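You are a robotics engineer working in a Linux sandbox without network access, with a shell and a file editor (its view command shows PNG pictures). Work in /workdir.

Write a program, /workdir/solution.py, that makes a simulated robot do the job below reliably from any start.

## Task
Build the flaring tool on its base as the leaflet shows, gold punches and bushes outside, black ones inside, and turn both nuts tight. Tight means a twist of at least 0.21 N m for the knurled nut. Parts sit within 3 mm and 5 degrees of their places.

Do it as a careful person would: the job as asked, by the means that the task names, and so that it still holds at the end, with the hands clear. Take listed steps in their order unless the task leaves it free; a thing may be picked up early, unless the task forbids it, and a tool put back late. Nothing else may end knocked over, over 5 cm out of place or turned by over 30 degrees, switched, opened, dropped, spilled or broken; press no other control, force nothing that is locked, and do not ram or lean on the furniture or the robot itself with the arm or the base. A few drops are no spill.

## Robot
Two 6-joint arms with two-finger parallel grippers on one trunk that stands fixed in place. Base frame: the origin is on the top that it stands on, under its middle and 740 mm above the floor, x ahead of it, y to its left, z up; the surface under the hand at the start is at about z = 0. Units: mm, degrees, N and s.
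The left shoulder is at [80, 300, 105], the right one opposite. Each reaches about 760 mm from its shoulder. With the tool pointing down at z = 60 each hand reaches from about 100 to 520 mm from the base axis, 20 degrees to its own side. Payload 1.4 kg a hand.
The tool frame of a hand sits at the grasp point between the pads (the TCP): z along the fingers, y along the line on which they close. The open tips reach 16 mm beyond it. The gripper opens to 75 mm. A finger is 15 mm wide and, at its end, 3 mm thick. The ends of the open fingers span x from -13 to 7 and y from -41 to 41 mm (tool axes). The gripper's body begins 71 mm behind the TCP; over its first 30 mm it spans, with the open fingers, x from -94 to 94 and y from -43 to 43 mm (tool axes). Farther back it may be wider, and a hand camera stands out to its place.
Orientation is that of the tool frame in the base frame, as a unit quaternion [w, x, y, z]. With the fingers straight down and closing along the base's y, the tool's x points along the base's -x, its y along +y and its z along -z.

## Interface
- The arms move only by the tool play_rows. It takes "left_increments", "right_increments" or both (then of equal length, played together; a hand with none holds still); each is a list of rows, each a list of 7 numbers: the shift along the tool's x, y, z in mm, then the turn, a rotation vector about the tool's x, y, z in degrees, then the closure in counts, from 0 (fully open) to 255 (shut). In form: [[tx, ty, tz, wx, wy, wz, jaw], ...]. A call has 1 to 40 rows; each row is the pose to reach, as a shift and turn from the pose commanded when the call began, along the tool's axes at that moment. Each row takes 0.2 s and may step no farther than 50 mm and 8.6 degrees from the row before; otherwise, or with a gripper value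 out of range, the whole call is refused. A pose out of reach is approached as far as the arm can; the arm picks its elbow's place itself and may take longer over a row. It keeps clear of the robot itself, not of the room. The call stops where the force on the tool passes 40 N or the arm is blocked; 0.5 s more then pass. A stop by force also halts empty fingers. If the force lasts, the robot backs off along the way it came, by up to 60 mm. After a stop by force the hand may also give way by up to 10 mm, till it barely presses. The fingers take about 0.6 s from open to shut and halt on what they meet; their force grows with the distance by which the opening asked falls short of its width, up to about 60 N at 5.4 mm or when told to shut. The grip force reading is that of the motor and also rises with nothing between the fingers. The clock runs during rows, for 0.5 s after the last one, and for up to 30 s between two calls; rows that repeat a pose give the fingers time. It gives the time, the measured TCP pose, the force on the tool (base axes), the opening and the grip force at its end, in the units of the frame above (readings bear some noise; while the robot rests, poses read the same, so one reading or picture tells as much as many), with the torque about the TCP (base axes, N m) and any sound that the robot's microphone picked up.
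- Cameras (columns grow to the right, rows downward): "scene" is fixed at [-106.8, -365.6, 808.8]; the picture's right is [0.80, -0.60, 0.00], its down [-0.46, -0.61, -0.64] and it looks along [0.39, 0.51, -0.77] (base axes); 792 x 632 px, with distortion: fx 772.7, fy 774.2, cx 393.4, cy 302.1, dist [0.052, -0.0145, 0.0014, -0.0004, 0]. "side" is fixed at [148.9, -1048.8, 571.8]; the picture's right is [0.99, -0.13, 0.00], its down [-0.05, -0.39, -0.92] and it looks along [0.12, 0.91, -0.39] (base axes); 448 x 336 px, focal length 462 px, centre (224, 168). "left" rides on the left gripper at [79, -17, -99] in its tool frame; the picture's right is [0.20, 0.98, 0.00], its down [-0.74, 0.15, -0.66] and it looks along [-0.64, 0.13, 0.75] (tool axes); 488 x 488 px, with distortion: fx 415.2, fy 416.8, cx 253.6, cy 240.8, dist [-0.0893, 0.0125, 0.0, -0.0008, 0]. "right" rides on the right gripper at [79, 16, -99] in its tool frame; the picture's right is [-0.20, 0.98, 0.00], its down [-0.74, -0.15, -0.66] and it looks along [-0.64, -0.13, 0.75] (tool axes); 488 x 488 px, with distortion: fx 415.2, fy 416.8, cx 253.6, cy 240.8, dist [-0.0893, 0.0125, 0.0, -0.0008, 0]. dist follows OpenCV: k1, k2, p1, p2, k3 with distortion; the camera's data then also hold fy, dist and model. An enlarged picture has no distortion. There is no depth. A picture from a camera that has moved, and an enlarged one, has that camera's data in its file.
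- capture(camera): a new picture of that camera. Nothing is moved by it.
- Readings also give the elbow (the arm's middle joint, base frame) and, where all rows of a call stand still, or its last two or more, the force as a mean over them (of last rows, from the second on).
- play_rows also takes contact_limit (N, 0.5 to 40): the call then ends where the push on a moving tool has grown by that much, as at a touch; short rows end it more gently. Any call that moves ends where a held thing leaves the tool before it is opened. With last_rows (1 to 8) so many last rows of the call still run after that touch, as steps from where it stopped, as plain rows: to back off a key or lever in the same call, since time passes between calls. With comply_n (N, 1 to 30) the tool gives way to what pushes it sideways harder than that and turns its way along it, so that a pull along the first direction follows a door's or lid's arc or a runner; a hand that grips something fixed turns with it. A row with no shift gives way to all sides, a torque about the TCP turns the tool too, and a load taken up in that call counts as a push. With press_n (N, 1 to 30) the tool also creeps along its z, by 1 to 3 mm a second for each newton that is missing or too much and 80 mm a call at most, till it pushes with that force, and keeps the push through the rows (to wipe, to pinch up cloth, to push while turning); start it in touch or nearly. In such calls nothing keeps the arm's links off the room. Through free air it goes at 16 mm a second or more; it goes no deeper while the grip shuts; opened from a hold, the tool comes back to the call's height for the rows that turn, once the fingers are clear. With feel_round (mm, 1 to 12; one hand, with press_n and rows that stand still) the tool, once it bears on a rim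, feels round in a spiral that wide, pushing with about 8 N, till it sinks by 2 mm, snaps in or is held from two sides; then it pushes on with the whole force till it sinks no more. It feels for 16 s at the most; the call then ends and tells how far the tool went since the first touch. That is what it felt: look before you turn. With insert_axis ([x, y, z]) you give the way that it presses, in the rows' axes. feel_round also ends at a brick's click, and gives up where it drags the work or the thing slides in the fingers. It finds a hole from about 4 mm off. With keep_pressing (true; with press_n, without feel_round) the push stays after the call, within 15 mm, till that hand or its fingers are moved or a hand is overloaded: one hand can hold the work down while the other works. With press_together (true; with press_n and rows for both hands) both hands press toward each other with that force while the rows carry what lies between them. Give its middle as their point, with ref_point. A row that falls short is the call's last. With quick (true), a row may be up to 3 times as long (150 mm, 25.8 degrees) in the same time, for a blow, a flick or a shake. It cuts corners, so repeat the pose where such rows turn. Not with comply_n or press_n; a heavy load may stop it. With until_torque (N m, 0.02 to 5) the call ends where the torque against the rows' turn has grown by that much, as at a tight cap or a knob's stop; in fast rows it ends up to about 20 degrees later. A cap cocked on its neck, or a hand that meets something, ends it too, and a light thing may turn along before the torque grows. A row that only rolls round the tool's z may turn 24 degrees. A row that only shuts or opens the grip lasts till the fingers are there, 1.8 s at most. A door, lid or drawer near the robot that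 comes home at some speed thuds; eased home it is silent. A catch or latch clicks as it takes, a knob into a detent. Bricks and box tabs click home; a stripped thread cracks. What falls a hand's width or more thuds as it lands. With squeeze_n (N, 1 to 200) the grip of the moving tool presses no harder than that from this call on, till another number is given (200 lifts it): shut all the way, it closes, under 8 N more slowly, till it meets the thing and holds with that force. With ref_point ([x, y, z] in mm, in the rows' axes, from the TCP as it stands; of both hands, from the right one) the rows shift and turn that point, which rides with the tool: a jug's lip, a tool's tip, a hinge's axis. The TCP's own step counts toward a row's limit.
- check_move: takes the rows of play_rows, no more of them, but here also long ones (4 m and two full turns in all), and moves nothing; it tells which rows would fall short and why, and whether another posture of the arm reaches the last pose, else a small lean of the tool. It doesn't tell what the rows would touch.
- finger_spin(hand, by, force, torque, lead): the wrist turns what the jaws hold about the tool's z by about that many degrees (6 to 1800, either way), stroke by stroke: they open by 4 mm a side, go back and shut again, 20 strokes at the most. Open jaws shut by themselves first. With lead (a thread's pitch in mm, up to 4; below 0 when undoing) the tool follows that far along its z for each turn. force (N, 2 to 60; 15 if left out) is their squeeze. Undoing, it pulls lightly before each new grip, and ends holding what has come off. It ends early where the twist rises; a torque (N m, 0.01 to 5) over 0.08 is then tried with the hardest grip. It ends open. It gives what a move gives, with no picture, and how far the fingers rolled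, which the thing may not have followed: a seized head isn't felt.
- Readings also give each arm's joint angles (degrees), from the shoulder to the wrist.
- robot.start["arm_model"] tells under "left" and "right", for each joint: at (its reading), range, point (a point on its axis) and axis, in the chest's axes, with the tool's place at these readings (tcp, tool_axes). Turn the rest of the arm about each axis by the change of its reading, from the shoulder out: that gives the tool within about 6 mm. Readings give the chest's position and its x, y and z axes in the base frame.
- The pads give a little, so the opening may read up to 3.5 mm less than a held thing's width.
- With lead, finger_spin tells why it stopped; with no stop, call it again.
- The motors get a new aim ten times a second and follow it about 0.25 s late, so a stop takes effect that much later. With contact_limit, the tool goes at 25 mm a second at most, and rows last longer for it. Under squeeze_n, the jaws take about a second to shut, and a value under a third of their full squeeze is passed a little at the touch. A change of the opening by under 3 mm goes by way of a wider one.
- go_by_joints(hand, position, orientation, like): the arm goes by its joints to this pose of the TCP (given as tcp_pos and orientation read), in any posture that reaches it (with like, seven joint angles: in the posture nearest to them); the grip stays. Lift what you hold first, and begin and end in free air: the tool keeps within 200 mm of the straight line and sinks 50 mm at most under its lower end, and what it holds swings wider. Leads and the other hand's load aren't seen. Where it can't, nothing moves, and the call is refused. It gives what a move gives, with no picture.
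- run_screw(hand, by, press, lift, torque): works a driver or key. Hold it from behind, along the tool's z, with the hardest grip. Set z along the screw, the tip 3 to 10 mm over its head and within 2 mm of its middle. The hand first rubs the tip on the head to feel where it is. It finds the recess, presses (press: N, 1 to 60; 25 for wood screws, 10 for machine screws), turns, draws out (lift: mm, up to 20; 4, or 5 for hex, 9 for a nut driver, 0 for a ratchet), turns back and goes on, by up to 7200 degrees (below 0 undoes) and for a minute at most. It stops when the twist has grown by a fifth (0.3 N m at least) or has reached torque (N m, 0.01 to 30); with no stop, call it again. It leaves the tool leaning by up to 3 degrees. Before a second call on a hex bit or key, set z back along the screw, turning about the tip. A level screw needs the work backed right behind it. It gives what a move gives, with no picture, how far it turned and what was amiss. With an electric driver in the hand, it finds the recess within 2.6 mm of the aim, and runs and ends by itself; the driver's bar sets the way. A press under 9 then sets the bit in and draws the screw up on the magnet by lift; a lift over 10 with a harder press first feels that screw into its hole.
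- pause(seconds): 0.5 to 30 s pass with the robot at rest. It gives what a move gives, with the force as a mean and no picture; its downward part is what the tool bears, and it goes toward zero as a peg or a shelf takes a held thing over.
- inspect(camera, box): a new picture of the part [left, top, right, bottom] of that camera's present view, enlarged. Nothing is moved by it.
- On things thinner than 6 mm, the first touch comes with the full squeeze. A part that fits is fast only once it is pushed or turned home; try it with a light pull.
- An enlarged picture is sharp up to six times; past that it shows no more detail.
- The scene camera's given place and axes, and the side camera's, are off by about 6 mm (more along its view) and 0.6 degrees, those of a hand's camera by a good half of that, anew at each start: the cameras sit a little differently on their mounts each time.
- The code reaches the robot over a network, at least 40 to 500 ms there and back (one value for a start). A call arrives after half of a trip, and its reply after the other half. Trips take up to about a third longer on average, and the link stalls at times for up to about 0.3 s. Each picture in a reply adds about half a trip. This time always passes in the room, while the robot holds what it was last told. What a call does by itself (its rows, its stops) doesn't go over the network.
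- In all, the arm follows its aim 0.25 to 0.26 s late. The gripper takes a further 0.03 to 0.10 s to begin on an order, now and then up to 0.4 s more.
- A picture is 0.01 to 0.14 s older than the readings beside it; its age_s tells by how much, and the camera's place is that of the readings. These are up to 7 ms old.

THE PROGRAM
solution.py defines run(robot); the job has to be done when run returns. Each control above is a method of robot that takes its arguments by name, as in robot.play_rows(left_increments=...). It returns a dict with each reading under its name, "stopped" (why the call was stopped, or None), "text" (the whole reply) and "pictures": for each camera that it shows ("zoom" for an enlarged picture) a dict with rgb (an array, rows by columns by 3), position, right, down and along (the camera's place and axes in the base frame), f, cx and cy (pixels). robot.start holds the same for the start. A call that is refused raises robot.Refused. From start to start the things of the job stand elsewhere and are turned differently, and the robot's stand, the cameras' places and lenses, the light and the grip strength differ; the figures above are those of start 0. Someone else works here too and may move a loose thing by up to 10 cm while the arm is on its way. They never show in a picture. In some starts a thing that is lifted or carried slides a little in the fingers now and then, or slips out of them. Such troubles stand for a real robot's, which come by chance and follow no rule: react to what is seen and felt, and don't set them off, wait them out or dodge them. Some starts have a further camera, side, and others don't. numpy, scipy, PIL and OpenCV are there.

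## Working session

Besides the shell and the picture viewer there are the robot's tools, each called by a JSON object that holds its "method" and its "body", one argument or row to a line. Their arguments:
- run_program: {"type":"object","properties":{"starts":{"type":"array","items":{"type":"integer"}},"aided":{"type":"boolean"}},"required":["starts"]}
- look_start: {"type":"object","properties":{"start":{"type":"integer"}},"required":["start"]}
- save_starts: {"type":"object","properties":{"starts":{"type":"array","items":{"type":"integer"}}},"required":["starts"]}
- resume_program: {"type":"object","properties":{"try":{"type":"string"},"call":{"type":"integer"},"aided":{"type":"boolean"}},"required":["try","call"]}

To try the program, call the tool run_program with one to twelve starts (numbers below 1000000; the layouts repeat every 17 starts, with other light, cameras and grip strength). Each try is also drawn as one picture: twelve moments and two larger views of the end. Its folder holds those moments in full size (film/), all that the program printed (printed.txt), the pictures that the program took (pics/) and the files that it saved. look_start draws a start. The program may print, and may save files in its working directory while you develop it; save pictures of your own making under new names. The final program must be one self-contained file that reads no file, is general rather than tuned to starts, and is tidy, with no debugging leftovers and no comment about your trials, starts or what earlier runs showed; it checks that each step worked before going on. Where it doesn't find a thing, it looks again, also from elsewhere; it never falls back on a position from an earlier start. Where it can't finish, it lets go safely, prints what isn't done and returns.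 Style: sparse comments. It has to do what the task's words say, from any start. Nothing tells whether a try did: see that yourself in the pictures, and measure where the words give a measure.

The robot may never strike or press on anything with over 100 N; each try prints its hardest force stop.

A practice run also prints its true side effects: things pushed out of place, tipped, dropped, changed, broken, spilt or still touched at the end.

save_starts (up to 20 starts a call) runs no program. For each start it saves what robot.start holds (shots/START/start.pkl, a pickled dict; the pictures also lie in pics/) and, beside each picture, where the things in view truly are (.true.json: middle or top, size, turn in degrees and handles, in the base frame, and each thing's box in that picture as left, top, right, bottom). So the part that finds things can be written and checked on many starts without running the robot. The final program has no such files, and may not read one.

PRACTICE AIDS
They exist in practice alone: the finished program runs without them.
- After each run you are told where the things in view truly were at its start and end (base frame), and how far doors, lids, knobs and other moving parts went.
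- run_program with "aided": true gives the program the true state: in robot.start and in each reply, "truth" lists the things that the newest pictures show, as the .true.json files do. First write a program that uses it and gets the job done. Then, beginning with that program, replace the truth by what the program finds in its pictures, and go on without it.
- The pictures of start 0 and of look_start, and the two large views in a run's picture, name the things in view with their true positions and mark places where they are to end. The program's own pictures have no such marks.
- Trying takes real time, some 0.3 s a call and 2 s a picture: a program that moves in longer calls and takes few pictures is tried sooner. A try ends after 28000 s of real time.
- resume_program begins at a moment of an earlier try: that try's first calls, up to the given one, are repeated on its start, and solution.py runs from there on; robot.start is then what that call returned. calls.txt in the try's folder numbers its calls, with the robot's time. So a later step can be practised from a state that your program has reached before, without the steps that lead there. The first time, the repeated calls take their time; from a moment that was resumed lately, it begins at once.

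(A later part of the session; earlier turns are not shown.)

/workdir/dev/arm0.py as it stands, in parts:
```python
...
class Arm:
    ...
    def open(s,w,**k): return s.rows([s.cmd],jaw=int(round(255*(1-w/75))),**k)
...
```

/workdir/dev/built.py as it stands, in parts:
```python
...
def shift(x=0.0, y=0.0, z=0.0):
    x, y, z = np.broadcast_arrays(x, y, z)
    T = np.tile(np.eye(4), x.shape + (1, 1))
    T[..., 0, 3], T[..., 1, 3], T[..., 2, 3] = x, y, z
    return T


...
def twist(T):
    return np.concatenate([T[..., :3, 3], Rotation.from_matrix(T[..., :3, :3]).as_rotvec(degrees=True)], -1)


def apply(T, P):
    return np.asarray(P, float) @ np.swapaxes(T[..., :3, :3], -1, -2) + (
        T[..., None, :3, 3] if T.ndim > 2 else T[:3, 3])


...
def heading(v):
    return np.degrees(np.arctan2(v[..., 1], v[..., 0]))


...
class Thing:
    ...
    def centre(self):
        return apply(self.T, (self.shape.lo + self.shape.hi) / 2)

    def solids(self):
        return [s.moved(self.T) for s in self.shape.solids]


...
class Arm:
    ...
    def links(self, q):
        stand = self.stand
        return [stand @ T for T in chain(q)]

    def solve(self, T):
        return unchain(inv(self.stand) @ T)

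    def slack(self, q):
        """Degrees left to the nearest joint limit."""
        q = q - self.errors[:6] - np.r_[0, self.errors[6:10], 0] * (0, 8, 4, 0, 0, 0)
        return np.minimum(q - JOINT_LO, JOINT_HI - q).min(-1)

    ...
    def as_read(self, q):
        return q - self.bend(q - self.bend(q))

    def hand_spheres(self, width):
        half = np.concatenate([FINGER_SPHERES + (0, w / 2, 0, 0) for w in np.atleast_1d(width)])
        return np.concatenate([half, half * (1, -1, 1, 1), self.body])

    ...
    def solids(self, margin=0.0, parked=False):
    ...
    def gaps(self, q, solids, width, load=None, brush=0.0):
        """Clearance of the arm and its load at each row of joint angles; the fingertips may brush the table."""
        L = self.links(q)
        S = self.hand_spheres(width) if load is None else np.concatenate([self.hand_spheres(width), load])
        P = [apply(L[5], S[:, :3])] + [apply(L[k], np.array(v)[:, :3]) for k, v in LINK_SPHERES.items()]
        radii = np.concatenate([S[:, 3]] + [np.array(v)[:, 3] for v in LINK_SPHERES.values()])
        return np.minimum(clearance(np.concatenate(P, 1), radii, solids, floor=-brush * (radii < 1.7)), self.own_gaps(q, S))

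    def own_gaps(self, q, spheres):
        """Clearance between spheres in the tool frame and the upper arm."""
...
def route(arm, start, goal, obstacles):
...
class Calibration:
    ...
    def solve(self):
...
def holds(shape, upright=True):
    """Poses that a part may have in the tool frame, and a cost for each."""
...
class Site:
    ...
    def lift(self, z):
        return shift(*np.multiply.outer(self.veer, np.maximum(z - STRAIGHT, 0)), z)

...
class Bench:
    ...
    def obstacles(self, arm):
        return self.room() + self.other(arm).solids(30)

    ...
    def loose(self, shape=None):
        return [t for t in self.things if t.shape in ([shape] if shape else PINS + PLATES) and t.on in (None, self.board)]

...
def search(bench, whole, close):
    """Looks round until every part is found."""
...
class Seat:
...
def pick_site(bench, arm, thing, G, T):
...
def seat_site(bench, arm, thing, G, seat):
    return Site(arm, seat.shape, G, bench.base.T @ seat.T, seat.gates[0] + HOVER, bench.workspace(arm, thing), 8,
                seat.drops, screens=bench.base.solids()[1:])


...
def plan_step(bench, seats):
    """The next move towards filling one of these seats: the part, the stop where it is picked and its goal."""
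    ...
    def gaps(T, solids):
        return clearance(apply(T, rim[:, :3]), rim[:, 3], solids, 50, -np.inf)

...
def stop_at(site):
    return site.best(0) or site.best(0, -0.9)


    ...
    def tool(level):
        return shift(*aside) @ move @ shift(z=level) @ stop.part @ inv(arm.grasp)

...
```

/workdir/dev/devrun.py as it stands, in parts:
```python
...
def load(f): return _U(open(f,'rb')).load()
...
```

```bash
cd /workdir; cat > /tmp/t1.py <<'E'
import sys; sys.path[:0]=['/workdir/dev']
from benches import *
for f in ('034_start100/state/408','032_start66/state/380'):
    b=load('/workdir/runs/%s.pkl'%f); print(f)
    th=min(b.loose(BUSH['black']),key=lambda t:norm(t.centre[:2]-(158,297))); print(th.centre, b.arms[0].errors)
    G,cost=holds(th.shape)
    for a in b.arms:
        s=pick_site(b,a,th,G,th.T); ok=np.isfinite(s.cost); print(a.name,'finite',ok.sum())
        res=[]
        for h,k in zip(*np.nonzero(ok)):
            q=a.solve(s.lift(s.rises[:,k])@s.tool[h,k])
            res.append((min(a.gaps(q,sol,w,brush=4).min() for sol,w in s.checks), a.own_gaps(q,a.hand_spheres(s.width)).round(1), a.slack(q).min(), twist(G[h]@shift(z=th.shape.grip)@DOWN), heading(s.tool[h,k][:2,0]), q[0]))
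        res.sort(key=lambda r:-r[0])
        for r in res[:8]: print('  ',r)
E
python3 /tmp/t1.py; grep -n -E "==|SETBACK" runs/032_start66/log.txt | sed -n 8,16p | cut -c1-200; grep -A16 "== black bush left \[15[6-9]" runs/032_start66/log.txt | cut -c1-200
```

```text
034_start100/state/408
[157.  296.8  33.5] [-0.4 -0.1  0.2  0.1 -1.1  0.7  0.   0.   0.2  0.3  4.9  3.7 -1.1 -0.1 -0.2  0.  -0.  -0.4 -0.2 -1.9  0. ]
left finite 1121
   (np.float64(0.5163221318431894), array([ 1.4,  0.8,  0.5,  4.1, 19.3, 35. ]), np.float64(4.178093567302383), array([  0.,   0.,  13.,   0., -20.,   0.]), np.float64(-140.3593494399608), array([ 19.9,  -8.1, 136.2,  71.2,   6.5, -18.7]))
   (np.float64(0.4699135055397704), array([ 6.9,  6.2,  5.8,  8.6, 22.4, 33.4]), np.float64(2.3520101892763563), array([  0.,   0.,  13.,   0., -25.,   0.]), np.float64(-140.3593494399608), array([ 21.2,  -2.7, 134.4,  72.5,   7.5, -16.9]))
   (np.float64(0.4699135055396141), array([ 5. ,  4.8,  4.7,  7.7, 21.6, 37.9]), np.float64(3.3689073584797598), array([  0.,   0.,  13.,   0., -25.,   0.]), np.float64(-125.3593494399608), array([ 29.4,  -5.6, 136.9,  71.9,  10.1, -23.2]))
   (np.float64(0.15833395016051666), array([ 1.1,  1.3,  1.9,  5.2, 17.5, 31.9]), np.float64(3.190563997766148), array([  0.,   0.,  13.,   0., -30.,   0.]), np.float64(-110.35934943996078), array([ 39.8,  -3.9, 138.6,  72.1,  14.1, -26.5]))
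   (np.float64(0.15833395016036034), array([10.2,  9.7,  9.1, 11.4, 24.3, 39.5]), np.float64(1.7934356427483777), array([  0.,   0.,  13.,   0., -30.,   0.]), np.float64(-125.3593494399608), array([ 30.9,  -0.1, 135.3,  73. ,  11.4, -20.9]))
   (np.float64(-0.11563654271999868), array([ 5.5,  5.4,  5.3,  7.8, 18.9, 32.2]), np.float64(1.908058222516786), array([  0.,   0.,  13.,   0., -35.,   0.]), np.float64(-110.35934943996078), array([ 41.5,   1.6, 137.3,  73. ,  15.5, -23.9]))
   (np.float64(-0.5506824173684493), array([-0.6, -0.5, -0.1,  3.5, 18.2, 35.8]), np.float64(4.897804141125064), array([  0.,   0.,  13.,   0., -20.,   0.]), np.float64(-125.3593494399608), array([ 27.7, -11. , 138.4,  70.9,   8.7, -25.6]))
   (np.float64(-1.0626544267073057), array([ 1.1,  0.4, -0.2,  3.3, 18.6, 34.6]), np.float64(4.618017758785996), array([  0.,   0.,  11.,   0., -20.,   0.]), np.float64(-140.3593494399608), array([ 19.9,  -8.1, 136.7,  70.7,   6.5, -18.7]))
right finite 189
   (np.float64(-2.401038484671152), array([inf, inf, inf, inf, inf, inf]), np.float64(29.71613919194303), array([ 0.,  0., 13.,  0., 60.,  0.]), np.float64(-50.35934943996079), array([ 69.7,  51.6,  61.3,  25.2, -49. , -40.3]))
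   (np.float64(-2.6401238503139797), array([inf, inf, inf, inf, inf, inf]), np.float64(29.55167710239033), array([ 0.,  0., 11.,  0., 60.,  0.]), np.float64(-50.35934943996079), array([ 69.8,  51.9,  61.1,  25. , -48.8, -40.2]))
   (np.float64(-5.759522803246579), array([inf, inf, inf, inf, inf, inf]), np.float64(29.224402458006907), array([ 0.,  0.,  7.,  0., 60.,  0.]), np.float64(-50.35934943996079), array([ 70.2,  52.5,  60.6,  24.7, -48.6, -39.8]))
   (np.float64(-8.634586063304582), array([inf, inf, inf, inf, inf, inf]), np.float64(27.330667433753092), array([ 0.,  0., 13.,  0., 65.,  0.]), np.float64(-50.35934943996079), array([ 68.7,  49.9,  68.5,  14.5, -52.8, -36.7]))
   (np.float64(-8.634586063304596), array([inf, inf, inf, inf, inf, inf]), np.float64(28.102675385567437), array([ 0.,  0., 13.,  0., 65.,  0.]), np.float64(-65.35934943996078), array([ 71.3,  42. ,  85.4,  -5.6, -38.7, -21.2]))
   (np.float64(-8.84777787668541), array([inf, inf, inf, inf, inf, inf]), np.float64(28.899326460595304), array([ 0.,  0.,  3.,  0., 60.,  0.]), np.float64(-50.35934943996079), array([ 70.5,  53. ,  60.1,  24.4, -48.4, -39.4]))
   (np.float64(-9.479822586786021), array([inf, inf, inf, inf, inf, inf]), np.float64(27.956655719164132), array([ 0.,  0., 11.,  0., 65.,  0.]), np.float64(-65.35934943996078), array([ 71.4,  42.4,  85. ,  -5.6, -38.6, -21.1]))
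   (np.float64(-9.479822586786085), array([inf, inf, inf, inf, inf, inf]), np.float64(27.459448015285012), array([ 0.,  0., 11.,  0., 65.,  0.]), np.float64(-50.35934943996079), array([ 68.8,  50.2,  68.2,  14.3, -52.6, -36.5]))
032_start66/state/380
[158.  297.3  33.5] [-0.1 -0.1  0.2 -0.  -0.9  1.1  0.   0.  -0.1  0.7 -5.4  2.2  7.7  0.   0.1  0.1 -0.1 -0.4 -0.4 -1.2 -0.2]
357: 614  526 SETBACK the die plate is not where it was
393: 717  607 == die plate right [ 293.5 -452.1   10.2] seat 2 [ 0.   0.  10.5  0.  10.  -0. ]
409: 759  642 == black bush left [153.  245.5  33.5] seat 5 [  0.   0.  13.  -0. -10.   0.]
426: 805  674 == gold bush left [163.  349.   33.5] seat 4 [ 0.  0. 13. -0. -5.  0.]
443: 847  707 == gold bush left [168.1 400.8  33.5] seat 3 [ 0. -0. 13. -0. -0. -0.]
460: 897  743 == black bush left [158.  297.3  33.5] [130.  50.   0.] 11 [  0.  -0.  13.  -0. -20.  -0.]
470: 940  782 == black bush left [128.6  49.4  12.2] seat 2 [ 0. -0.  7.  0.  5. -0.]
487: 975  816 == collar left [261.5 287.2  40. ] seat 3 [  0.  -0.  13.   0. -15.   0.]
508:1034  864 == collar left [266.5 339.   40. ] seat 3 [  0.   0.  13.  -0. -15.   0.]
 897  743 == black bush left [158.  297.3  33.5] [130.  50.   0.] 11 [  0.  -0.  13.  -0. -20.  -0.]
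 909  760    fit#434 black bush    sup 0.92 sc 0.58 n 172 [-3.8 -0.1  0.2 -0.   0.1 -0. ] [0.1 0.1 0.5]
 909  760   colour black bush [np.float64(0.0), np.float64(0.89)]
 911  762    fit#436 black bush    sup 0.96 sc 0.64 n 250 [ 0.  -0.1  0.2 -0.   0.1 -0. ] [0.1 0.1 0.4]
 914  765   at [ 0.2 -0.5 -0.1 -0.   0.2 -0.1]
 920  767   grip 12.6
 923  769    fit#442 black bush    sup 0.87 sc 0.57 n 220 [-0.5  0.1  0.  -0.6 -0.1 -0.2] [0.2 0.1 0.3]
 928  773    fit#444 black bush    sup 0.88 sc 0.60 n 220 [-0.1  0.   0.  -0.2  0.  -0.1] [0.2 0.1 0.3]
 938  782    fit#450 black bush    sup 0.91 sc 0.54 n 182 [ 0.1  0.2  0.7 -0.3  0.3 -0.1] [0.1 0.1 0.6]
 938  782 checkpoint 450
 940  782 == black bush left [128.6  49.4  12.2] seat 2 [ 0. -0.  7.  0.  5. -0.]
 944  789    fit#452 black bush    sup 0.88 sc 0.61 n 293 [ 0.3 -1.9  0.6 -0.5 -0.1  0.1] [0.1 0.2 0.4]
 944  789   colour black bush [np.float64(0.0), np.float64(0.92)]
 946  791    fit#454 black bush    sup 0.94 sc 0.64 n 309 [ 0.2  0.4  0.1 -0.2 -0.   0. ] [0.1 0.2 0.3]
 950  797   at [-0.7  0.3  0.4 -0.  -0.2 -0.1]
 952  799   grip 12.3
 954  801    fit#463 black bush    sup 0.91 sc 0.59 n 228 [-0.5  0.1 -0.5 -0.1  0.1  0. ] [0.2 0.1 0.3]Traceback (most recent call last):
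  File "/tmp/t1.py", line 8, in <module>
    s=pick_site(b,a,th,G,th.T); ok=np.isfinite(s.cost); print(a.name,'finite',ok.sum())
  File "/workdir/src/k_moves.py", line 40, in pick_site
    return Site(arm, thing.shape, G, T, max(PICK_RISE, on_base * (POST_TOP + HOVER - T[2, 3])), room, 12,
                skews=(0, -10, 10, -20, 20) if lies(thing.shape, T) else (0,),
                screens=[s for s in room if s.distance(centre) < 70], veer=unit(out) * (norm(out) < 135 and not on_base))
  File "/workdir/src/h_plan.py", line 56, in __init__
    for failure in arm.failures:
                   ^^^^^^^^^^^^
AttributeError: 'Arm' object has no attribute 'failures'
```

View /workdir/runs/034_start89/film.png

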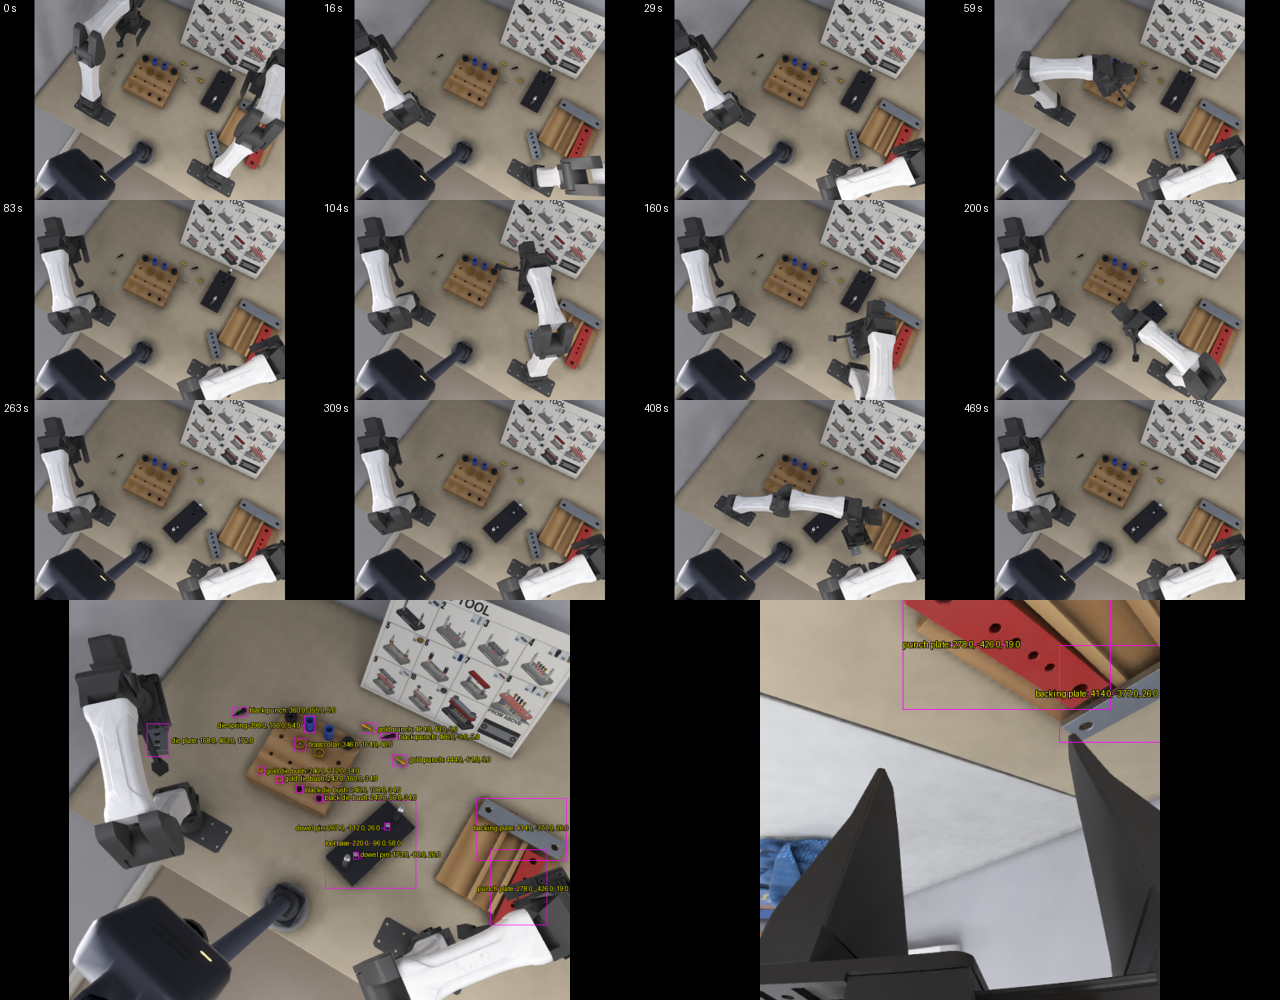

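```bash
cd /workdir; python3 - <<'E'
import re,glob,numpy as np
np.set_printoptions(precision=2,suppress=True)
for b in ('032','033','034'):
    R=[]
    for d in glob.glob('runs/%s_*'%b):
        cur=None
        for l in open(d+'/log.txt'):
            if ' == ' in l: cur=l
            m=re.search(r'\d   at \[(.*)\]',l)
            if m:
                v=np.array(m[1].split(),float); tip=v[:3]+np.cross(np.radians(v[3:]),[0,0,10]); R.append(tip)
                if b=='034' and np.linalg.norm(tip)>2: print('   ',d[5:],cur.strip()[:100],tip)
    R=np.array(R); n=np.linalg.norm(R,axis=1); print(b,len(R),'median',np.median(n).round(2),'>2:',(n>2).mean().round(3),'rms',np.sqrt((R**2).mean(0)),'mean',R.mean(0))
E
for s in 88 92 95 98; do echo "#### $s"; grep -n -E "==|SETBACK|missing|  at \[|grip|TEXT" runs/034_start$s/log.txt | grep -B4 -A3 SETBACK | cut -c1-190; done
```

```text
032 167 median 0.67 >2: 0.066 rms [0.73 0.42 0.6 ] mean [ 0.13  0.04 -0.05]
033 241 median 0.74 >2: 0.041 rms [0.62 0.53 0.58] mean [ 0.17  0.02 -0.09]
    034_start88 727  763 == dowel left [139.4 434.3   4.9] seat 28 [-0. -0. 13.  0. 60. -0.] [ 2.8   1.87 -2.  ]
    034_start88 1977 1923 == black punch left [231.2 177.4   4.8] seat 11 [-0.  0. 11. -0. 50. -0.] [ 2.64  0.23 -1.2 ]
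    034_start88 2154 2052 == gold punch left [483.4 528.7   4.9] seat 10 [ 0.  0. 13.  0. 50.  0.] [ 1.97 -1.29 -1.5 ]
    034_start92 540  517 == die plate right [ 265.  -236.7   13.1] seat 3 [-0.  -0.  10.5 -0.  10.  -0. ] [ 0.33 -0.22 -2.3 ]
    034_start92 1277 1173 == gold punch left [135.5 376.6   4.8] [230.  -75.    2.4] 39 [   0.    0.   13.   -0. -11 [ 1.82 -0.27 -2.3 ]
    034_start95 1160 1044 == black punch left [263.5 -35.2   5.2] seat 7 [-0.  0. 11. -0. 50. -0.] [ 2.    0.12 -1.3 ]
    034_start95 1223 1102 == backing plate right [ 567.  -240.7   26. ] seat 5 [ 0.  -0.  10.5 10.  10.  -0.9] [ -0.21   4.76 -11.3 ]
    034_start95 1281 1156 == backing plate right [ 567.1 -241.4   26.3] seat 7 [-0.   0.  10.5 -9.8 24.9  2.2] [-0.88 -2.97 -3.3 ]
    034_start90 1266 1178 == backing plate right [ 473.2 -377.5   27.5] seat 3 [-0. -0.  7.  0. -5. -0.] [-0.38 -1.53  1.5 ]
    034_start85 1162 1002 == black punch left [561.4 361.    5. ] seat 15 [ -0.   0.  13.   0. -55.  -0.] [-0.63 -0.38 -2.  ]
    034_start85 1474 1206 == nut left [484.1 293.3  43. ] seat 2 [-0.  0. 11. -0. 20.  0.] [ 1.37 -0.4   1.7 ]
    034_start89 373  315 == die plate left [ 183.1 -260.2   14.1] seat 8 [-0.   0.  10.5 -9.6 39.9  3.5] [-2.55  2.97 -2.6 ]
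034 144 median 0.83 >2: 0.083 rms [0.72 0.71 1.27] mean [ 0.09  0.07 -0.37]
#### 88
233: 395  376 == punch plate left [172.3  71.8   7.2] [180. 450.   0.] 2 [ 0.  -0.  10.5  0.  -0.   0. ]
236: 407  394   at [ 0.1  0.2 -0.1 -0.1 -0.3  0.2]
237: 410  397   grip 43.8
241: 420  405    TEXT 169 left joints allow a turn about the tool's z of: [170.0, -80.0] | stopped in row 15 (left hand): the held thing left the tool; the commanded pose is now the measured
242: 420  405 SETBACK the left arm was stopped: stopped in row 15 (left hand): the held thing left the tool; the commanded pose is now the measured one
249: 472  454   missing [] [745, 835, 735]
251: 473  454 == drag left [-264.1 -119.8] [435.4 156.4   0.    0.    0.   74.4] [204.   18.4   0.   -0.    0.   47.4] [219.5  -1.3   0.   -0.    0.   29.4]
253: 484  469   grip 13.9
--
263: 524  519   grip 8.7
275: 559  540 == backing plate right [ 454.2 -187.9   25.6] [ 305. -450.    0.] 3 [-0.  0. 13.  0.  5.  0.]
278: 578  566   at [-0.1 -0.5 -0.1 -0.   0.1  0. ]
279: 581  569   grip 43.8
284: 599  587 SETBACK no arm can take the dowel
303: 652  647   missing ['dowel'] [745, 835, 735]
304: 659  659   missing ['dowel'] [745, 835, 735]
305: 661  664   missing ['dowel'] [745, 835, 735]
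--
367: 773  821 == die plate right [ 184.2 -167.6    9.2] seat 2 [ 0.  -0.  10.5  0.  10.   0. ]
370: 782  835   at [ 0.3 -0.4 -0.9 -0.1 -0.1  0.1]
371: 785  838   grip 39.7
373: 787  841    TEXT 399 right joints allow a turn about the tool's z of: [80.0, -170.0] | stopped in row 7 (right hand): the held thing left the tool; the commanded pose is now the measure
374: 787  841 SETBACK the die plate did not come up
387: 853  918   missing [] [745, 835, 745]
391: 861  927 == die plate right [ 182.9 -165.8    9.6] seat 8 [-14.8  -0.   13.1  -0.   10.    0. ]
393: 867  935 SETBACK the die plate is not where it was
406: 931 1011   missing [] [745, 835, 745]
410: 942 1022 == die plate right [ 102.2 -158.1   10.1] seat 3 [14.8 -0.   7.9  0.  10.  -0. ]
413: 955 1042   at [ 0.4  0.9 -0.7  0.   0.  -0.2]
414: 958 1045   grip 39.7
416: 961 1048 SETBACK the die plate cannot be fitted as it is held
423:1023 1112 SETBACK the die plate is not where it was
450:1083 1170   missing ['die plate'] [745, 835, 745]
467:1104 1201   missing [] [745, 835, 745]
471:1110 1208 == die plate right [ 382.8 -351.8    9.2] seat 2 [14.5  0.   6.6 -0.  15.   0. ]
474:1123 1224   at [ 0.6 -0.  -1.5 -0.1  0.2 -0.1]
475:1126 1228   grip 39.7
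480:1133 1233    TEXT 597 right joints allow a turn about the tool's z of: [130.0, -110.0] | stopped in row 1 (right hand): the held thing left the tool; the commanded pose is now the measur
481:1133 1233 SETBACK the right arm was stopped: stopped in row 1 (right hand): the held thing left the tool; the commanded pose is now the measured one
508:1199 1292   missing ['die plate'] [745, 835, 745]
525:1220 1325   missing [] [745, 835, 745]
529:1225 1332 == die plate right [ 382.8 -355.3    9.2] seat 2 [-14.5  -0.   14.4   0.   15.    0. ]
--
850:2490 2230 == nut left [421.5 510.7  43. ] seat 3 [-0.  0.  7.  0. 10. -0.]
853:2504 2246   at [-0.3  0.  -0.7 -0.   0.1  0.1]
854:2508 2249   grip 31.0
867:2599 2292   grip 0.0
868:2605 2294 SETBACK the jaws did not close on the nut
873:2698 2353   grip 30.7
876:2754 2374   grip 30.7
879:2826 2396   grip 30.7
#### 92
597:1347 1257   grip 10.6
621:1428 1307 == backing plate right [ 509.3 -237.1   25.4] seat 5 [ 0.  0.  7.  0. 20. -0.]
624:1440 1322   at [-0.1 -0.  -0.5 -0.1 -0.1 -0. ]
625:1442 1325   grip 43.8
626:1444 1327 SETBACK the backing plate has slipped out
628:1445 1328    TEXT 838 left joints allow a turn about the tool's z of: [140.0, -140.0] | stopped in row 1 (right hand): the held thing left the tool; the commanded pose is now the measure
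655:1543 1411   missing [] [785, 775, 520]
659:1550 1417 == backing plate right [ 508.6 -237.3   26.5] seat 5 [ 0.  0.  7. -0.  5.  0.]
#### 95
532: 944  856   grip 10.4
551:1001  894 == nut left [467.5 461.2  43. ] [380. 200.   0.] 4 [ 0. -0.  7.  0. 10.  0.]
554:1013  914   at [ 0.1  0.1  0.5 -0.1 -0.   0. ]
555:1017  916   grip 30.4
560:1035  931 SETBACK no arm can take the black punch
597:1082  970   missing ['black punch'] [765, 715, 520]
605:1090  981   missing ['black punch'] [765, 725, 520]
606:1097  988   missing ['black punch'] [765, 725, 520]
--
648:1173 1064   grip 10.4
667:1223 1102 == backing plate right [ 567.  -240.7   26. ] seat 5 [ 0.  -0.  10.5 10.  10.  -0.9]
670:1232 1114   at [ -0.3   4.6 -11.3  -0.9   0.5   0.1]
671:1235 1119   grip 0.0
672:1236 1120 SETBACK the jaws did not close on the backing plate
678:1281 1156 == backing plate right [ 567.1 -241.4   26.3] seat 7 [-0.   0.  10.5 -9.8 24.9  2.2]
681:1292 1172   at [-0.9 -2.9 -3.3  0.4  0.1 -0.1]
682:1296 1176   grip 43.6
#### 98
588:1212 1094   grip 44.3
603:1258 1120 == nut left [475.4 102.3  43. ] seat 2 [-0.  0. 11.  0. 25.  0.]
606:1272 1140   at [-0.1  0.5 -0.2 -0.1  0.1  0. ]
607:1274 1142   grip 30.9
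608:1276 1144 SETBACK the nut has slipped out
610:1277 1144    TEXT 786 left joints allow a turn about the tool's z of: [110.0, -130.0] | stopped in row 1 (left hand): the held thing left the tool; the commanded pose is now the measured
669:1356 1216   missing [] [785, 565, 605]
671:1356 1216 == nut left [474.7 258.3  43. ] seat 2 [ 0.  0. 11.  0. 25.  0.]
```

```bash
cd /workdir; sed -n 850,885p runs/034_start88/log.txt | cut -c1-200; echo; sed -n 536,625p runs/034_start95/log.txt | grep -v "pin " | cut -c1-160 | awk 'NR<28 || /missing|==/'; grep -n "pin black punch" runs/034_start95/log.txt | cut -c1-120; echo; grep -n -E "pin dowel|missing|==" runs/034_start88/log.txt | head -40 | cut -c1-140
```

```text
2490 2230 == nut left [421.5 510.7  43. ] seat 3 [-0.  0.  7.  0. 10. -0.]
2496 2237    fit#1218 nut           sup 0.70 sc 0.33 n 316 [ 1.1  0.7  0.   0.1 -0.3 -0. ] [0.2 0.2 0.3]
2498 2239    fit#1220 nut           sup 0.74 sc 0.40 n 466 [-0.3 -0.1  0.2  0.1 -0.2 -0. ] [0.1 0.1 0.2]
2504 2246   at [-0.3  0.  -0.7 -0.   0.1  0.1]
2508 2249   grip 31.0
2513 2251    fit#1229 nut           sup 0.85 sc 0.47 n 471 [-0.2  0.1 -0.7 -0.2 -0.   0. ] [0.1 0.  0.2]
2513 2251   place 3.46114202288549 0.0 [-45.4  13.9  88.2  68.8  -0.9  -8. ]
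2523 2257    fit#1231 nut           sup 0.84 sc 0.45 n 469 [-0. -0. -0.  0. -0. -0.] [0.1 0.1 0.2]
2525 2257    fit#1232 base          sup 0.67 sc 0.35 n 449 [ 1.8  1.6  0.  -0.2 -0.   0.1] [0.3 0.2 0.5]
2529 2259    fit#1234 base          sup 0.65 sc 0.35 n 444 [ 1.7  1.6  0.3 -0.1 -0.   0.1] [0.3 0.2 0.5]
2534 2263   at gate 6 (0, 0) -0.2 [-0.4  0.3] [ 0.2 -0.2 -0.2 -0.1  0.1 -0.3]
2540 2265   push -1.5 0.7 [-0.7  1.1] [3.0, -4.1, 6.9]
2545 2266   push -1.5 0.7 [-0.7  1.1] [2.0, -3.4, 7.0]
2552 2270    fit#1243 base          sup 0.66 sc 0.34 n 315 [ 0.4  1.  -0.3  0.   0.  -0.3] [0.5 0.3 0.6]
2553 2270    fit#1243 nut           sup 0.66 sc 0.33 n 155 [ 0.2  0.5 -0.5 -0.1 -0.1  0. ] [0.2 0.2 0.4]
2553 2270 checkpoint 1243
2565 2285    fit#1247 nut           sup 0.77 sc 0.40 n 453 [-2.2  5.3  2.1  0.   0.1  0. ] [0.2 0.1 0.2]
2599 2292   grip 0.0
2605 2294 SETBACK the jaws did not close on the nut
2675 2335    fit#1279 base          sup 0.74 sc 0.41 n 446 [ 1.1  3.1  0.1 -0.   0.  -0. ] [0.7 0.5 0.9]
2675 2335    fit#1279 board         sup 0.82 sc 0.36 n 337 [-0.5 -0.6  0.3  0.  -0.   0.1] [0.9 1.1 0.9]
2675 2335 checkpoint 1280
2686 2348    fit#1283 nut           sup 0.76 sc 0.42 n 457 [-0.5  0.3  0.3  0.   0.1  0. ] [0.2 0.  0.2]
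2698 2353   grip 30.7
2734 2361   stroke [160.6 -29.8 113.5] 240 None
2744 2370    fit#1290 nut           sup 0.79 sc 0.43 n 466 [ 1.3 -0.5 -1.   0.1  0.   0. ] [0.1 0.  0.2]
2754 2374   grip 30.7
2798 2382   stroke [161.9 -30.3 112.5] 239 None
2811 2391    fit#1297 nut           sup 0.79 sc 0.43 n 467 [ 0.1 -0.1 -1.1  0.1  0.   0. ] [0.1 0.  0.2]
2826 2396   grip 30.7
2868 2404   stroke [162.  -30.3 111.4] 240 None
2884 2413    fit#1305 nut           sup 0.80 sc 0.43 n 467 [-0.   0.  -1.2  0.1  0.   0. ] [0.1 0.  0.2]
2901 2419   grip 30.7
2937 2427   stroke [162.  -30.3 110.2] 239 None
2948 2436    fit#1313 nut           sup 0.76 sc 0.41 n 467 [-0.   0.1 -1.1  0.   0.1  0. ] [0.1 0.  0.2]
2958 2440   grip 30.4

 955  865    fit#585 base          sup 0.91 sc 0.56 n 600 [-1.8 -0.1  0.2 -0.1 -0.1 -0.3] [0.1 0.1 0.2]
 957  867    fit#588 base          sup 0.91 sc 0.57 n 599 [-1.5 -0.1  0.3 -0.1 -0.2 -0.3] [0.1 0.1 0.2]
 960  870   at gate 30 (0, 0) 0.5 [-0.3  0. ] [ 0.   0.2 -0.1  0.   0.6  0.5]
 961  872   push 20 20.2 [0.2 0.4] [-0.3, -0.8, 1.3]
 964  873    fit#594 base          sup 0.90 sc 0.55 n 612 [-1.4  0.6  0.5 -0.1 -0.1 -0.1] [0.1 0.1 0.2]
 967  876   at gate 18 (0, 0) 2.3 [-0.2  0. ] [-0.   0.2 -0.3  0.2  0.   0.1]
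 971  877   push 8 15.9 [-0.4 -0.9] [-1.3, 9.8, 9.9]
 976  881   at gate 18 (1.3, 0) 0.7 [-0.7 -0.1] [-0.1 -0.  -0.3 -0.  -0.4 -0.4]
 980  882   push 8 10.0 [-0.2 -0.9] [-0.8, -0.8, 1.5]
 985  884   push 1.5 3.3 [-0.1 -0.7] [-0.9, -0.4, 2.4]
 990  888    fit#608 base          sup 0.94 sc 0.59 n 589 [-1.8  0.4  0.5 -0.1 -0.1 -0.3] [0.1 0.1 0.2]
 990  888    fit#608 black punch   sup 0.84 sc 0.59 n 44 [-0.   0.   0.2 -0.1 -0.  -0. ] [0.3 0.2 1.8]
 994  894    fit#611 base          sup 0.83 sc 0.44 n 1269 [ 0.2  0.1  0.2 -0.2 -0.3  0.1] [0.1 0.1 0.2]
 994  894    fit#611 black punch   sup 0.93 sc 0.60 n 49 [ 0.1  0.1  0.1 -0.1  0.  -0. ] [0.3 0.2 0.4]
 994  894 checkpoint 611
1001  894 == nut left [467.5 461.2  43. ] [380. 200.   0.] 4 [ 0. -0.  7.  0. 10.  0.]
1007  906    fit#614 nut           sup 0.87 sc 0.42 n 316 [ 0.4  0.8 -0.9  0.1  0.3  0. ] [0.2 0.1 0.3]
1009  908    fit#616 nut           sup 0.85 sc 0.48 n 464 [ 0.4 -0.2  0.3  0.2 -0.3 -0. ] [0.2 0.1 0.2]
1013  914   at [ 0.1  0.1  0.5 -0.1 -0.   0. ]
1017  916   grip 30.4
1020  918    fit#625 nut           sup 0.87 sc 0.51 n 427 [ 0.1 -0.  -0.2 -0.1  0.3  0. ] [0.1 0.1 0.2]
1024  922    fit#627 nut           sup 0.86 sc 0.49 n 427 [ 0.  0. -0. -0.  0.  0.] [0.1 0.1 0.2]
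1032  931    fit#633 nut           sup 0.85 sc 0.46 n 309 [ 0.8 -0.5  0.1 -0.  -0.  -0. ] [0.2 0.1 0.3]
1032  931 checkpoint 633
1035  931 SETBACK no arm can take the black punch
1066  956    fit#655 base          sup 0.90 sc 0.51 n 462 [-0.8  1.2 -0.  -0.   0.  -0.2] [0.4 0.3 1. ]
1066  956    fit#655 board         sup 0.83 sc 0.43 n 404 [ 0.  -0.   0.2  0.  -0.   0.1] [0.5 0.4 0.9]
1082  970   missing ['black punch'] [765, 715, 520]
1090  981   missing ['black punch'] [765, 725, 520]
1097  988   missing ['black punch'] [765, 725, 520]
1100  990   missing ['black punch'] [765, 725, 520]
81: 178  145       pin black punch [524.4 443.5   5. ] 1.06 tilt 83 122
135: 197  145       pin black punch [524.3 443.5   4.9] 0.99 tilt 82 123
145: 198  145       pin black punch [247.1 288.6   4.8] 1.26 tilt 83 145
174: 204  145       pin black punch [510.5 434.9  40. ] 0.88 tilt 83 123
205: 220  145       pin black punch [510.4 435.   39.9] 0.95 tilt 82 123
604:1090  981       pin black punch [292.3 620.5   4.8] 0.81 tilt 83 -105
629:1108  997       pin black punch [525.2 443.5   5. ] 1.19 tilt 83 122

75: 218  192       pin dowel [239.9 273.5  20. ] 1.09 tilt 0 -28
130: 228  192       pin dowel [239.8 273.5  20. ] 1.1 tilt 0 -47
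153: 233  192       pin dowel [238.  271.4  20. ] 0.68 tilt 0 28
164: 243  192   missing ['dowel', 'gold punch'] [745, 835, 520]
179: 260  213   missing ['dowel'] [745, 835, 520]
180: 264  217   missing ['dowel'] [745, 835, 520]
181: 268  220   missing ['dowel'] [745, 835, 520]
182: 274  229   missing ['dowel'] [745, 835, 520]
183: 281  236   missing ['dowel'] [745, 835, 520]
189: 287  243   missing ['dowel'] [745, 835, 520]
190: 293  250   missing ['dowel'] [745, 835, 520]
192: 295  253       pin dowel [185.5 422.9  20. ] 0.83 tilt 0 15
193: 295  253   missing ['dowel'] [745, 835, 520]
200: 302  261   missing ['dowel'] [745, 835, 520]
201: 308  270   missing ['dowel'] [745, 835, 520]
204: 315  277   missing ['dowel'] [745, 835, 520]
205: 320  285   missing ['dowel'] [745, 835, 520]
209: 325  289   missing ['dowel'] [745, 835, 520]
210: 330  297   missing ['dowel'] [745, 835, 520]
211: 334  303   missing ['dowel'] [745, 835, 520]
214: 336  307   missing ['dowel'] [745, 835, 520]
215: 340  311   missing ['dowel'] [745, 835, 520]
216: 346  319   missing ['dowel'] [745, 835, 735]
218: 350  325   missing ['dowel'] [745, 835, 735]
219: 354  330   missing ['dowel'] [745, 835, 735]
220: 356  333   missing ['dowel'] [745, 835, 735]
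221: 361  341   missing ['dowel'] [745, 835, 735]
222: 368  348   missing ['dowel'] [745, 835, 735]
223: 373  355   missing ['dowel'] [745, 835, 735]
224: 377  360   missing ['dowel'] [745, 835, 735]
228: 383  367       pin dowel [557.5 -88.6   5. ] 1.06 tilt 90 154
229: 383  367   missing [] [745, 835, 735]
233: 395  376 == punch plate left [172.3  71.8   7.2] [180. 450.   0.] 2 [ 0.  -0.  10.5  0.  -0.   0. ]
249: 472  454   missing [] [745, 835, 735]
251: 473  454 == drag left [-264.1 -119.8] [435.4 156.4   0.    0.    0.   74.4] [204.   18.4   0.   -0.    0.   47.4] [219.5  -1.3   0.   -
259: 510  497 == dowel left [239.8 273.5  20. ] seat 2 [ 0. -0.  3. -0. -0. -0.]
275: 559  540 == backing plate right [ 454.2 -187.9   25.6] [ 305. -450.    0.] 3 [-0.  0. 13.  0.  5.  0.]
303: 652  647   missing ['dowel'] [745, 835, 735]
304: 659  659   missing ['dowel'] [745, 835, 735]
305: 661  664   missing ['dowel'] [745, 835, 735]
```

```bash
cd /workdir; sed -n 1243,1260p runs/034_start88/calls.txt | cut -c1-330; ls runs/034_start88 runs/034_start88/fits | head -30; grep -n "pin dowel \[185" -B3 runs/034_start88/log.txt | cut -c1-150; sed -n 82,112p runs/034_start88/calls.txt | cut -c1-100
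```

```text
1243 2270.9 s capture
1244 2275.2 s play_rows
1245 2276.5 s play_rows
1246 2285.0 s play_rows
1247 2285.4 s inspect
1248 2287.8 s play_rows
1249 2289.0 s play_rows
1250 2290.3 s play_rows
1251 2291.5 s play_rows
1252 2292.8 s play_rows
1253 2294.0 s play_rows
1254 2295.5 s play_rows
1255 2296.9 s play_rows
1256 2299.0 s play_rows
1257 2302.2 s play_rows
1258 2311.2 s play_rows
1259 2311.6 s capture
1260 2312.2 s inspect
runs/034_start88:
calls.txt
film
film.png
fits
log.txt
pics
printed.txt
solution.py
state

runs/034_start88/fits:
0004.jpg
0004.pkl
0005.jpg
0005.pkl
0007.jpg
0007.pkl
0010.jpg
0010.pkl
0018.jpg
0018.pkl
0025.jpg
0025.pkl
0026.jpg
0026.pkl
0035.jpg
0035.pkl
0038.jpg
0038.pkl
189- 287  243   missing ['dowel'] [745, 835, 520]
190- 293  250   missing ['dowel'] [745, 835, 520]
191- 295  253    fit#102 dowel         sup 0.52 sc 0.21 n 73 [ 0.1  0.8 -0.  -0.   0.   0. ] [0.4 0.8 1. ]
192: 295  253       pin dowel [185.5 422.9  20. ] 0.83 tilt 0 15
82 209.2 s play_rows
83 213.3 s play_rows
84 213.6 s capture
85 217.0 s play_rows
86 217.3 s capture
87 220.7 s play_rows
88 221.1 s capture
89 225.8 s play_rows
90 229.1 s play_rows
91 229.4 s capture
92 232.6 s play_rows
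93 236.2 s play_rows
94 236.6 s capture
95 240.0 s play_rows
96 243.2 s play_rows
97 243.6 s capture
98 247.1 s play_rows
99 250.6 s play_rows
100 250.9 s capture
101 253.8 s play_rows
102 254.2 s capture
103 257.7 s play_rows
104 261.6 s play_rows
105 261.9 s capture
106 266.1 s play_rows
107 270.2 s play_rows
108 270.5 s capture
109 274.5 s play_rows
110 277.8 s play_rows
111 278.1 s capture
112 281.4 s play_rows
```

```bash
cd /workdir; ls runs/034_start88/pics | sed -n 28,60p | tr '\n' ' '; cat tools/montage.py; ls runs/034_start88/pics | awk -F_ '$1>1230 && $1<1290' | tr '\n' ' '
```

```text
013_zoom.png 015_zoom.json 015_zoom.png 016_zoom.json 016_zoom.png 020_scene.json 020_scene.png 021_zoom.json 021_zoom.png 022_zoom.json 022_zoom.png 023_zoom.json 023_zoom.png 024_zoom.json 024_zoom.png 028_scene.json 028_scene.png 029_zoom.json 029_zoom.png 030_zoom.json 030_zoom.png 031_zoom.json 031_zoom.png 032_zoom.json 032_zoom.png 037_scene.json 037_scene.png 038_zoom.json 038_zoom.png 040_scene.json 040_scene.png 044_zoom.json 044_zoom.png import sys,cv2,numpy as np
def montage(files,out,cols=2,scale=1.0,labels=None):
    ims=[cv2.imread(f) if isinstance(f,str) else f for f in files]
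    ims=[cv2.resize(i,None,fx=scale,fy=scale,interpolation=cv2.INTER_CUBIC if scale>1 else cv2.INTER_AREA) for i in ims]
    h=max(i.shape[0] for i in ims);w=max(i.shape[1] for i in ims)
    rows=(len(ims)+cols-1)//cols
    M=np.zeros((rows*h,cols*w,3),np.uint8)
    for k,i in enumerate(ims):
        i=i.copy()
        lab=labels[k] if labels else (files[k][-28:] if isinstance(files[k],str) else str(k))
        cv2.putText(i,lab,(4,16),0,0.5,(0,255,255),1)
        M[k//cols*h:k//cols*h+i.shape[0],k%cols*w:k%cols*w+i.shape[1]]=i
    cv2.imwrite(out,M)
if __name__=='__main__':
    montage(sys.argv[4:],sys.argv[1],int(sys.argv[2]),float(sys.argv[3]))
1238_right.json 1238_right.png 1242_zoom.json 1242_zoom.png 1244_zoom.json 1244_zoom.png 1253_zoom.json 1253_zoom.png 1255_zoom.json 1255_zoom.png 1256_left.json 1256_left.png 1259_left.json 1259_left.png 1268_left.json 1268_left.png 1271_zoom.json 1271_zoom.png 1273_zoom.json 1273_zoom.png 1282_zoom.json 1282_zoom.png 1285_zoom.json 1285_zoom.png 1286_left.json 1286_left.png 1288_left.json 1288_left.png 
```

View /workdir/runs/034_start88/fits/0102.jpg

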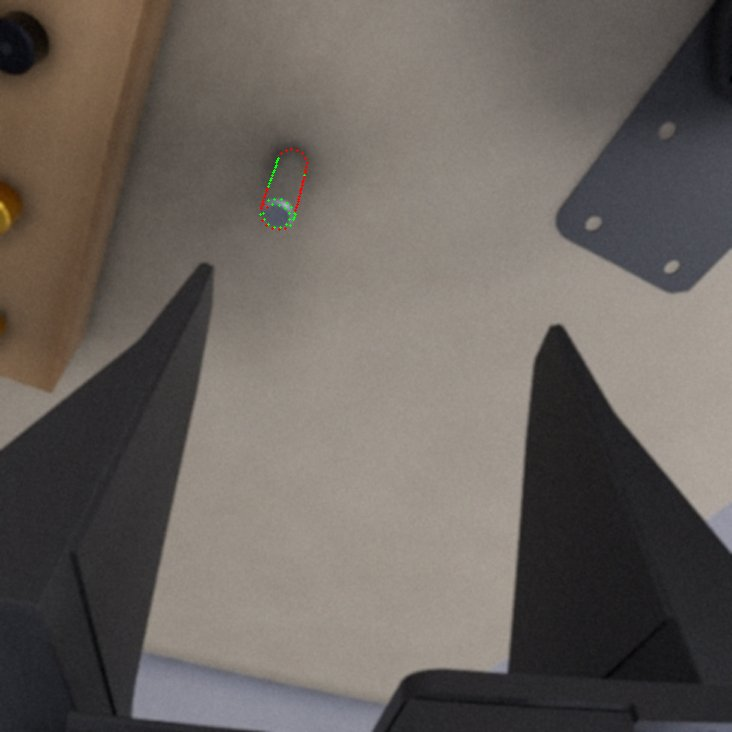

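View /workdir/runs/034_start88/fits/1247.jpg

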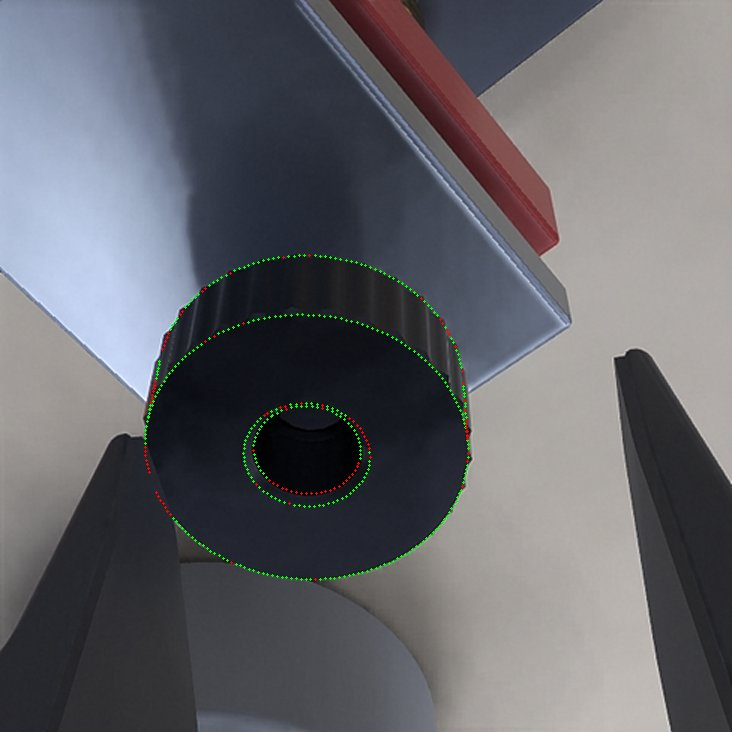

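```bash
cd /workdir; cat > dev/t_89.py <<'E'
from benches import *
from m_main import *
b=load('/workdir/runs/034_start89/state/140.pkl'); L,R=b.arms
R.read=R.as_read(R.rest); th=b.loose(DIE_PLATE)[0]; print(th.centre, twist(th.T))
th.T=shift(*(np.array([183.1,-260.2,14.1])-th.centre))@th.T
seat=b.steps[1][0]
thing,stop,goal=plan_step(b,[seat]); print(stop.arm.name,stop.cost,twist(inv(stop.tool)@stop.part@shift(z=7)@DOWN),goal)
a=stop.arm; a.read=a.as_read(a.solve(stop.lift@stop.tool)); a.held=th; th.on=a; a.grasp=inv(stop.tool)@stop.part
a.load=np.c_[apply(a.grasp,th.shape.spheres[:,:3]),th.shape.spheres[:,3]]; a.reply=dict(a.reply,left_width=41)
s2=stop_at(seat_site(b,a,th,a.grasp[None],seat)); q=a.solve(s2.lift@s2.tool); print('start',a.q,'goal',q)
ob=b.obstacles(a)
print('ends',a.gaps(np.array([a.q,q]),ob,41,a.load),a.gaps(np.array([a.q,q]),[BLANKET],41,a.load))
for name,g in (('goal',q),('rest',a.rest)):
    t=time.time()
    try: print(name,route(a,a.q,g,ob),time.time()-t)
    except Trouble as e: print(name,e,time.time()-t)
try: print('rest>goal',route(a,a.rest,q,ob))
except Trouble as e: print(e)
for by in (0,10,20,35,50,80,130):
    for q0 in (a.q,q):
        u=a.solve(shift(z=by)@a.links(q0)[-1]); print(by,u,a.slack(u).round(1),[a.gaps(u[None],s,41,a.load).round(1) for s in (ob,R.solids(30),b.base.solids(),FIXTURES,[BLANKET])])
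E
cd dev; python3 t_89.py
```

```text
[ 183.7 -260.4   13.8] [ 184.9 -262.1    7.1  -16.7   -5.2   38.4]
left 9.225985894081626 [ 0.  -0.  10.5 -9.6 39.9  3.5] <k_moves.Seat object at 0x7f9183063250>
start [-70.4  61.9  26.9  69.2  36.2  66.1] goal [-75.2  12.9 108.2  26.9 -26.5 -51.5]
ends [-22.3   9.5] [9.1 9.2]
goal [[-70.4  61.9  26.9  69.2  36.2  66.1]
 [-75.1  11.1 102.2  34.6 -26.5 -51.4]
 [-75.2  12.9 108.2  26.9 -26.5 -51.5]] 0.12603545188903809
rest [[-70.4  61.9  26.9  69.2  36.2  66.1]
 [ 42.  -35.  115.   76.    0.    0. ]] 0.07931065559387207
rest>goal [[ 42.  -35.  115.   76.    0.    0. ]
 [-75.   10.3  92.9  44.7 -26.5 -51.3]
 [-75.2  12.9 108.2  26.9 -26.5 -51.5]]
0 [-70.4  61.9  26.9  69.2  36.2  66.1] 8.6 [array([-22.3]), array([-22.3]), array([0.9]), array([12.]), array([9.1])]
0 [-75.2  12.9 108.2  26.9 -26.5 -51.5] 25.8 [array([9.5]), array([12.]), array([11.]), array([12.]), array([9.2])]
10 [-70.4  67.3  13.7  77.   36.2  66.1] -4.6 [array([-22.3]), array([-22.3]), array([1.3]), array([12.]), array([12.])]
10 [-75.1  12.3 106.6  29.1 -26.5 -51.4] 25.8 [array([11.]), array([12.]), array([11.]), array([12.]), array([12.])]
20 [-70.4  66.3  13.7  78.   36.2  66.2] -4.6 [array([-22.6]), array([-22.6]), array([0.1]), array([12.]), array([12.])]
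20 [-75.1  11.7 104.9  31.3 -26.5 -51.4] 25.9 [array([11.]), array([12.]), array([11.]), array([12.]), array([12.])]
35 [-70.4  64.8  13.7  79.5  36.2  66.2] -4.6 [array([-1.7]), array([-22.6]), array([-1.7]), array([12.]), array([12.])]
35 [-75.1  11.1 102.2  34.6 -26.5 -51.4] 25.9 [array([11.]), array([12.]), array([11.]), array([12.]), array([12.])]
50 [-70.4  63.4  13.7  81.   36.2  66.2] -4.6 [array([-22.2]), array([-22.2]), array([3.8]), array([12.]), array([12.])]
50 [-75.1  10.7  99.3  38.  -26.5 -51.4] 25.9 [array([12.]), array([12.]), array([12.]), array([12.]), array([12.])]
80 [-70.3  60.6  13.7  83.8  36.2  66.2] -4.6 [array([-19.9]), array([-19.9]), array([12.]), array([12.]), array([12.])]
80 [-75.   10.3  92.9  44.7 -26.5 -51.3] 25.9 [array([12.]), array([12.]), array([12.]), array([12.]), array([12.])]
130 [-70.3  56.2  13.7  88.2  36.2  66.3] -4.6 [array([-13.2]), array([-13.2]), array([12.]), array([12.]), array([12.])]
130 [-75.   11.6  79.9  56.4 -26.4 -51.3] 26.0 [array([12.]), array([12.]), array([12.]), array([12.]), array([12.])]
```

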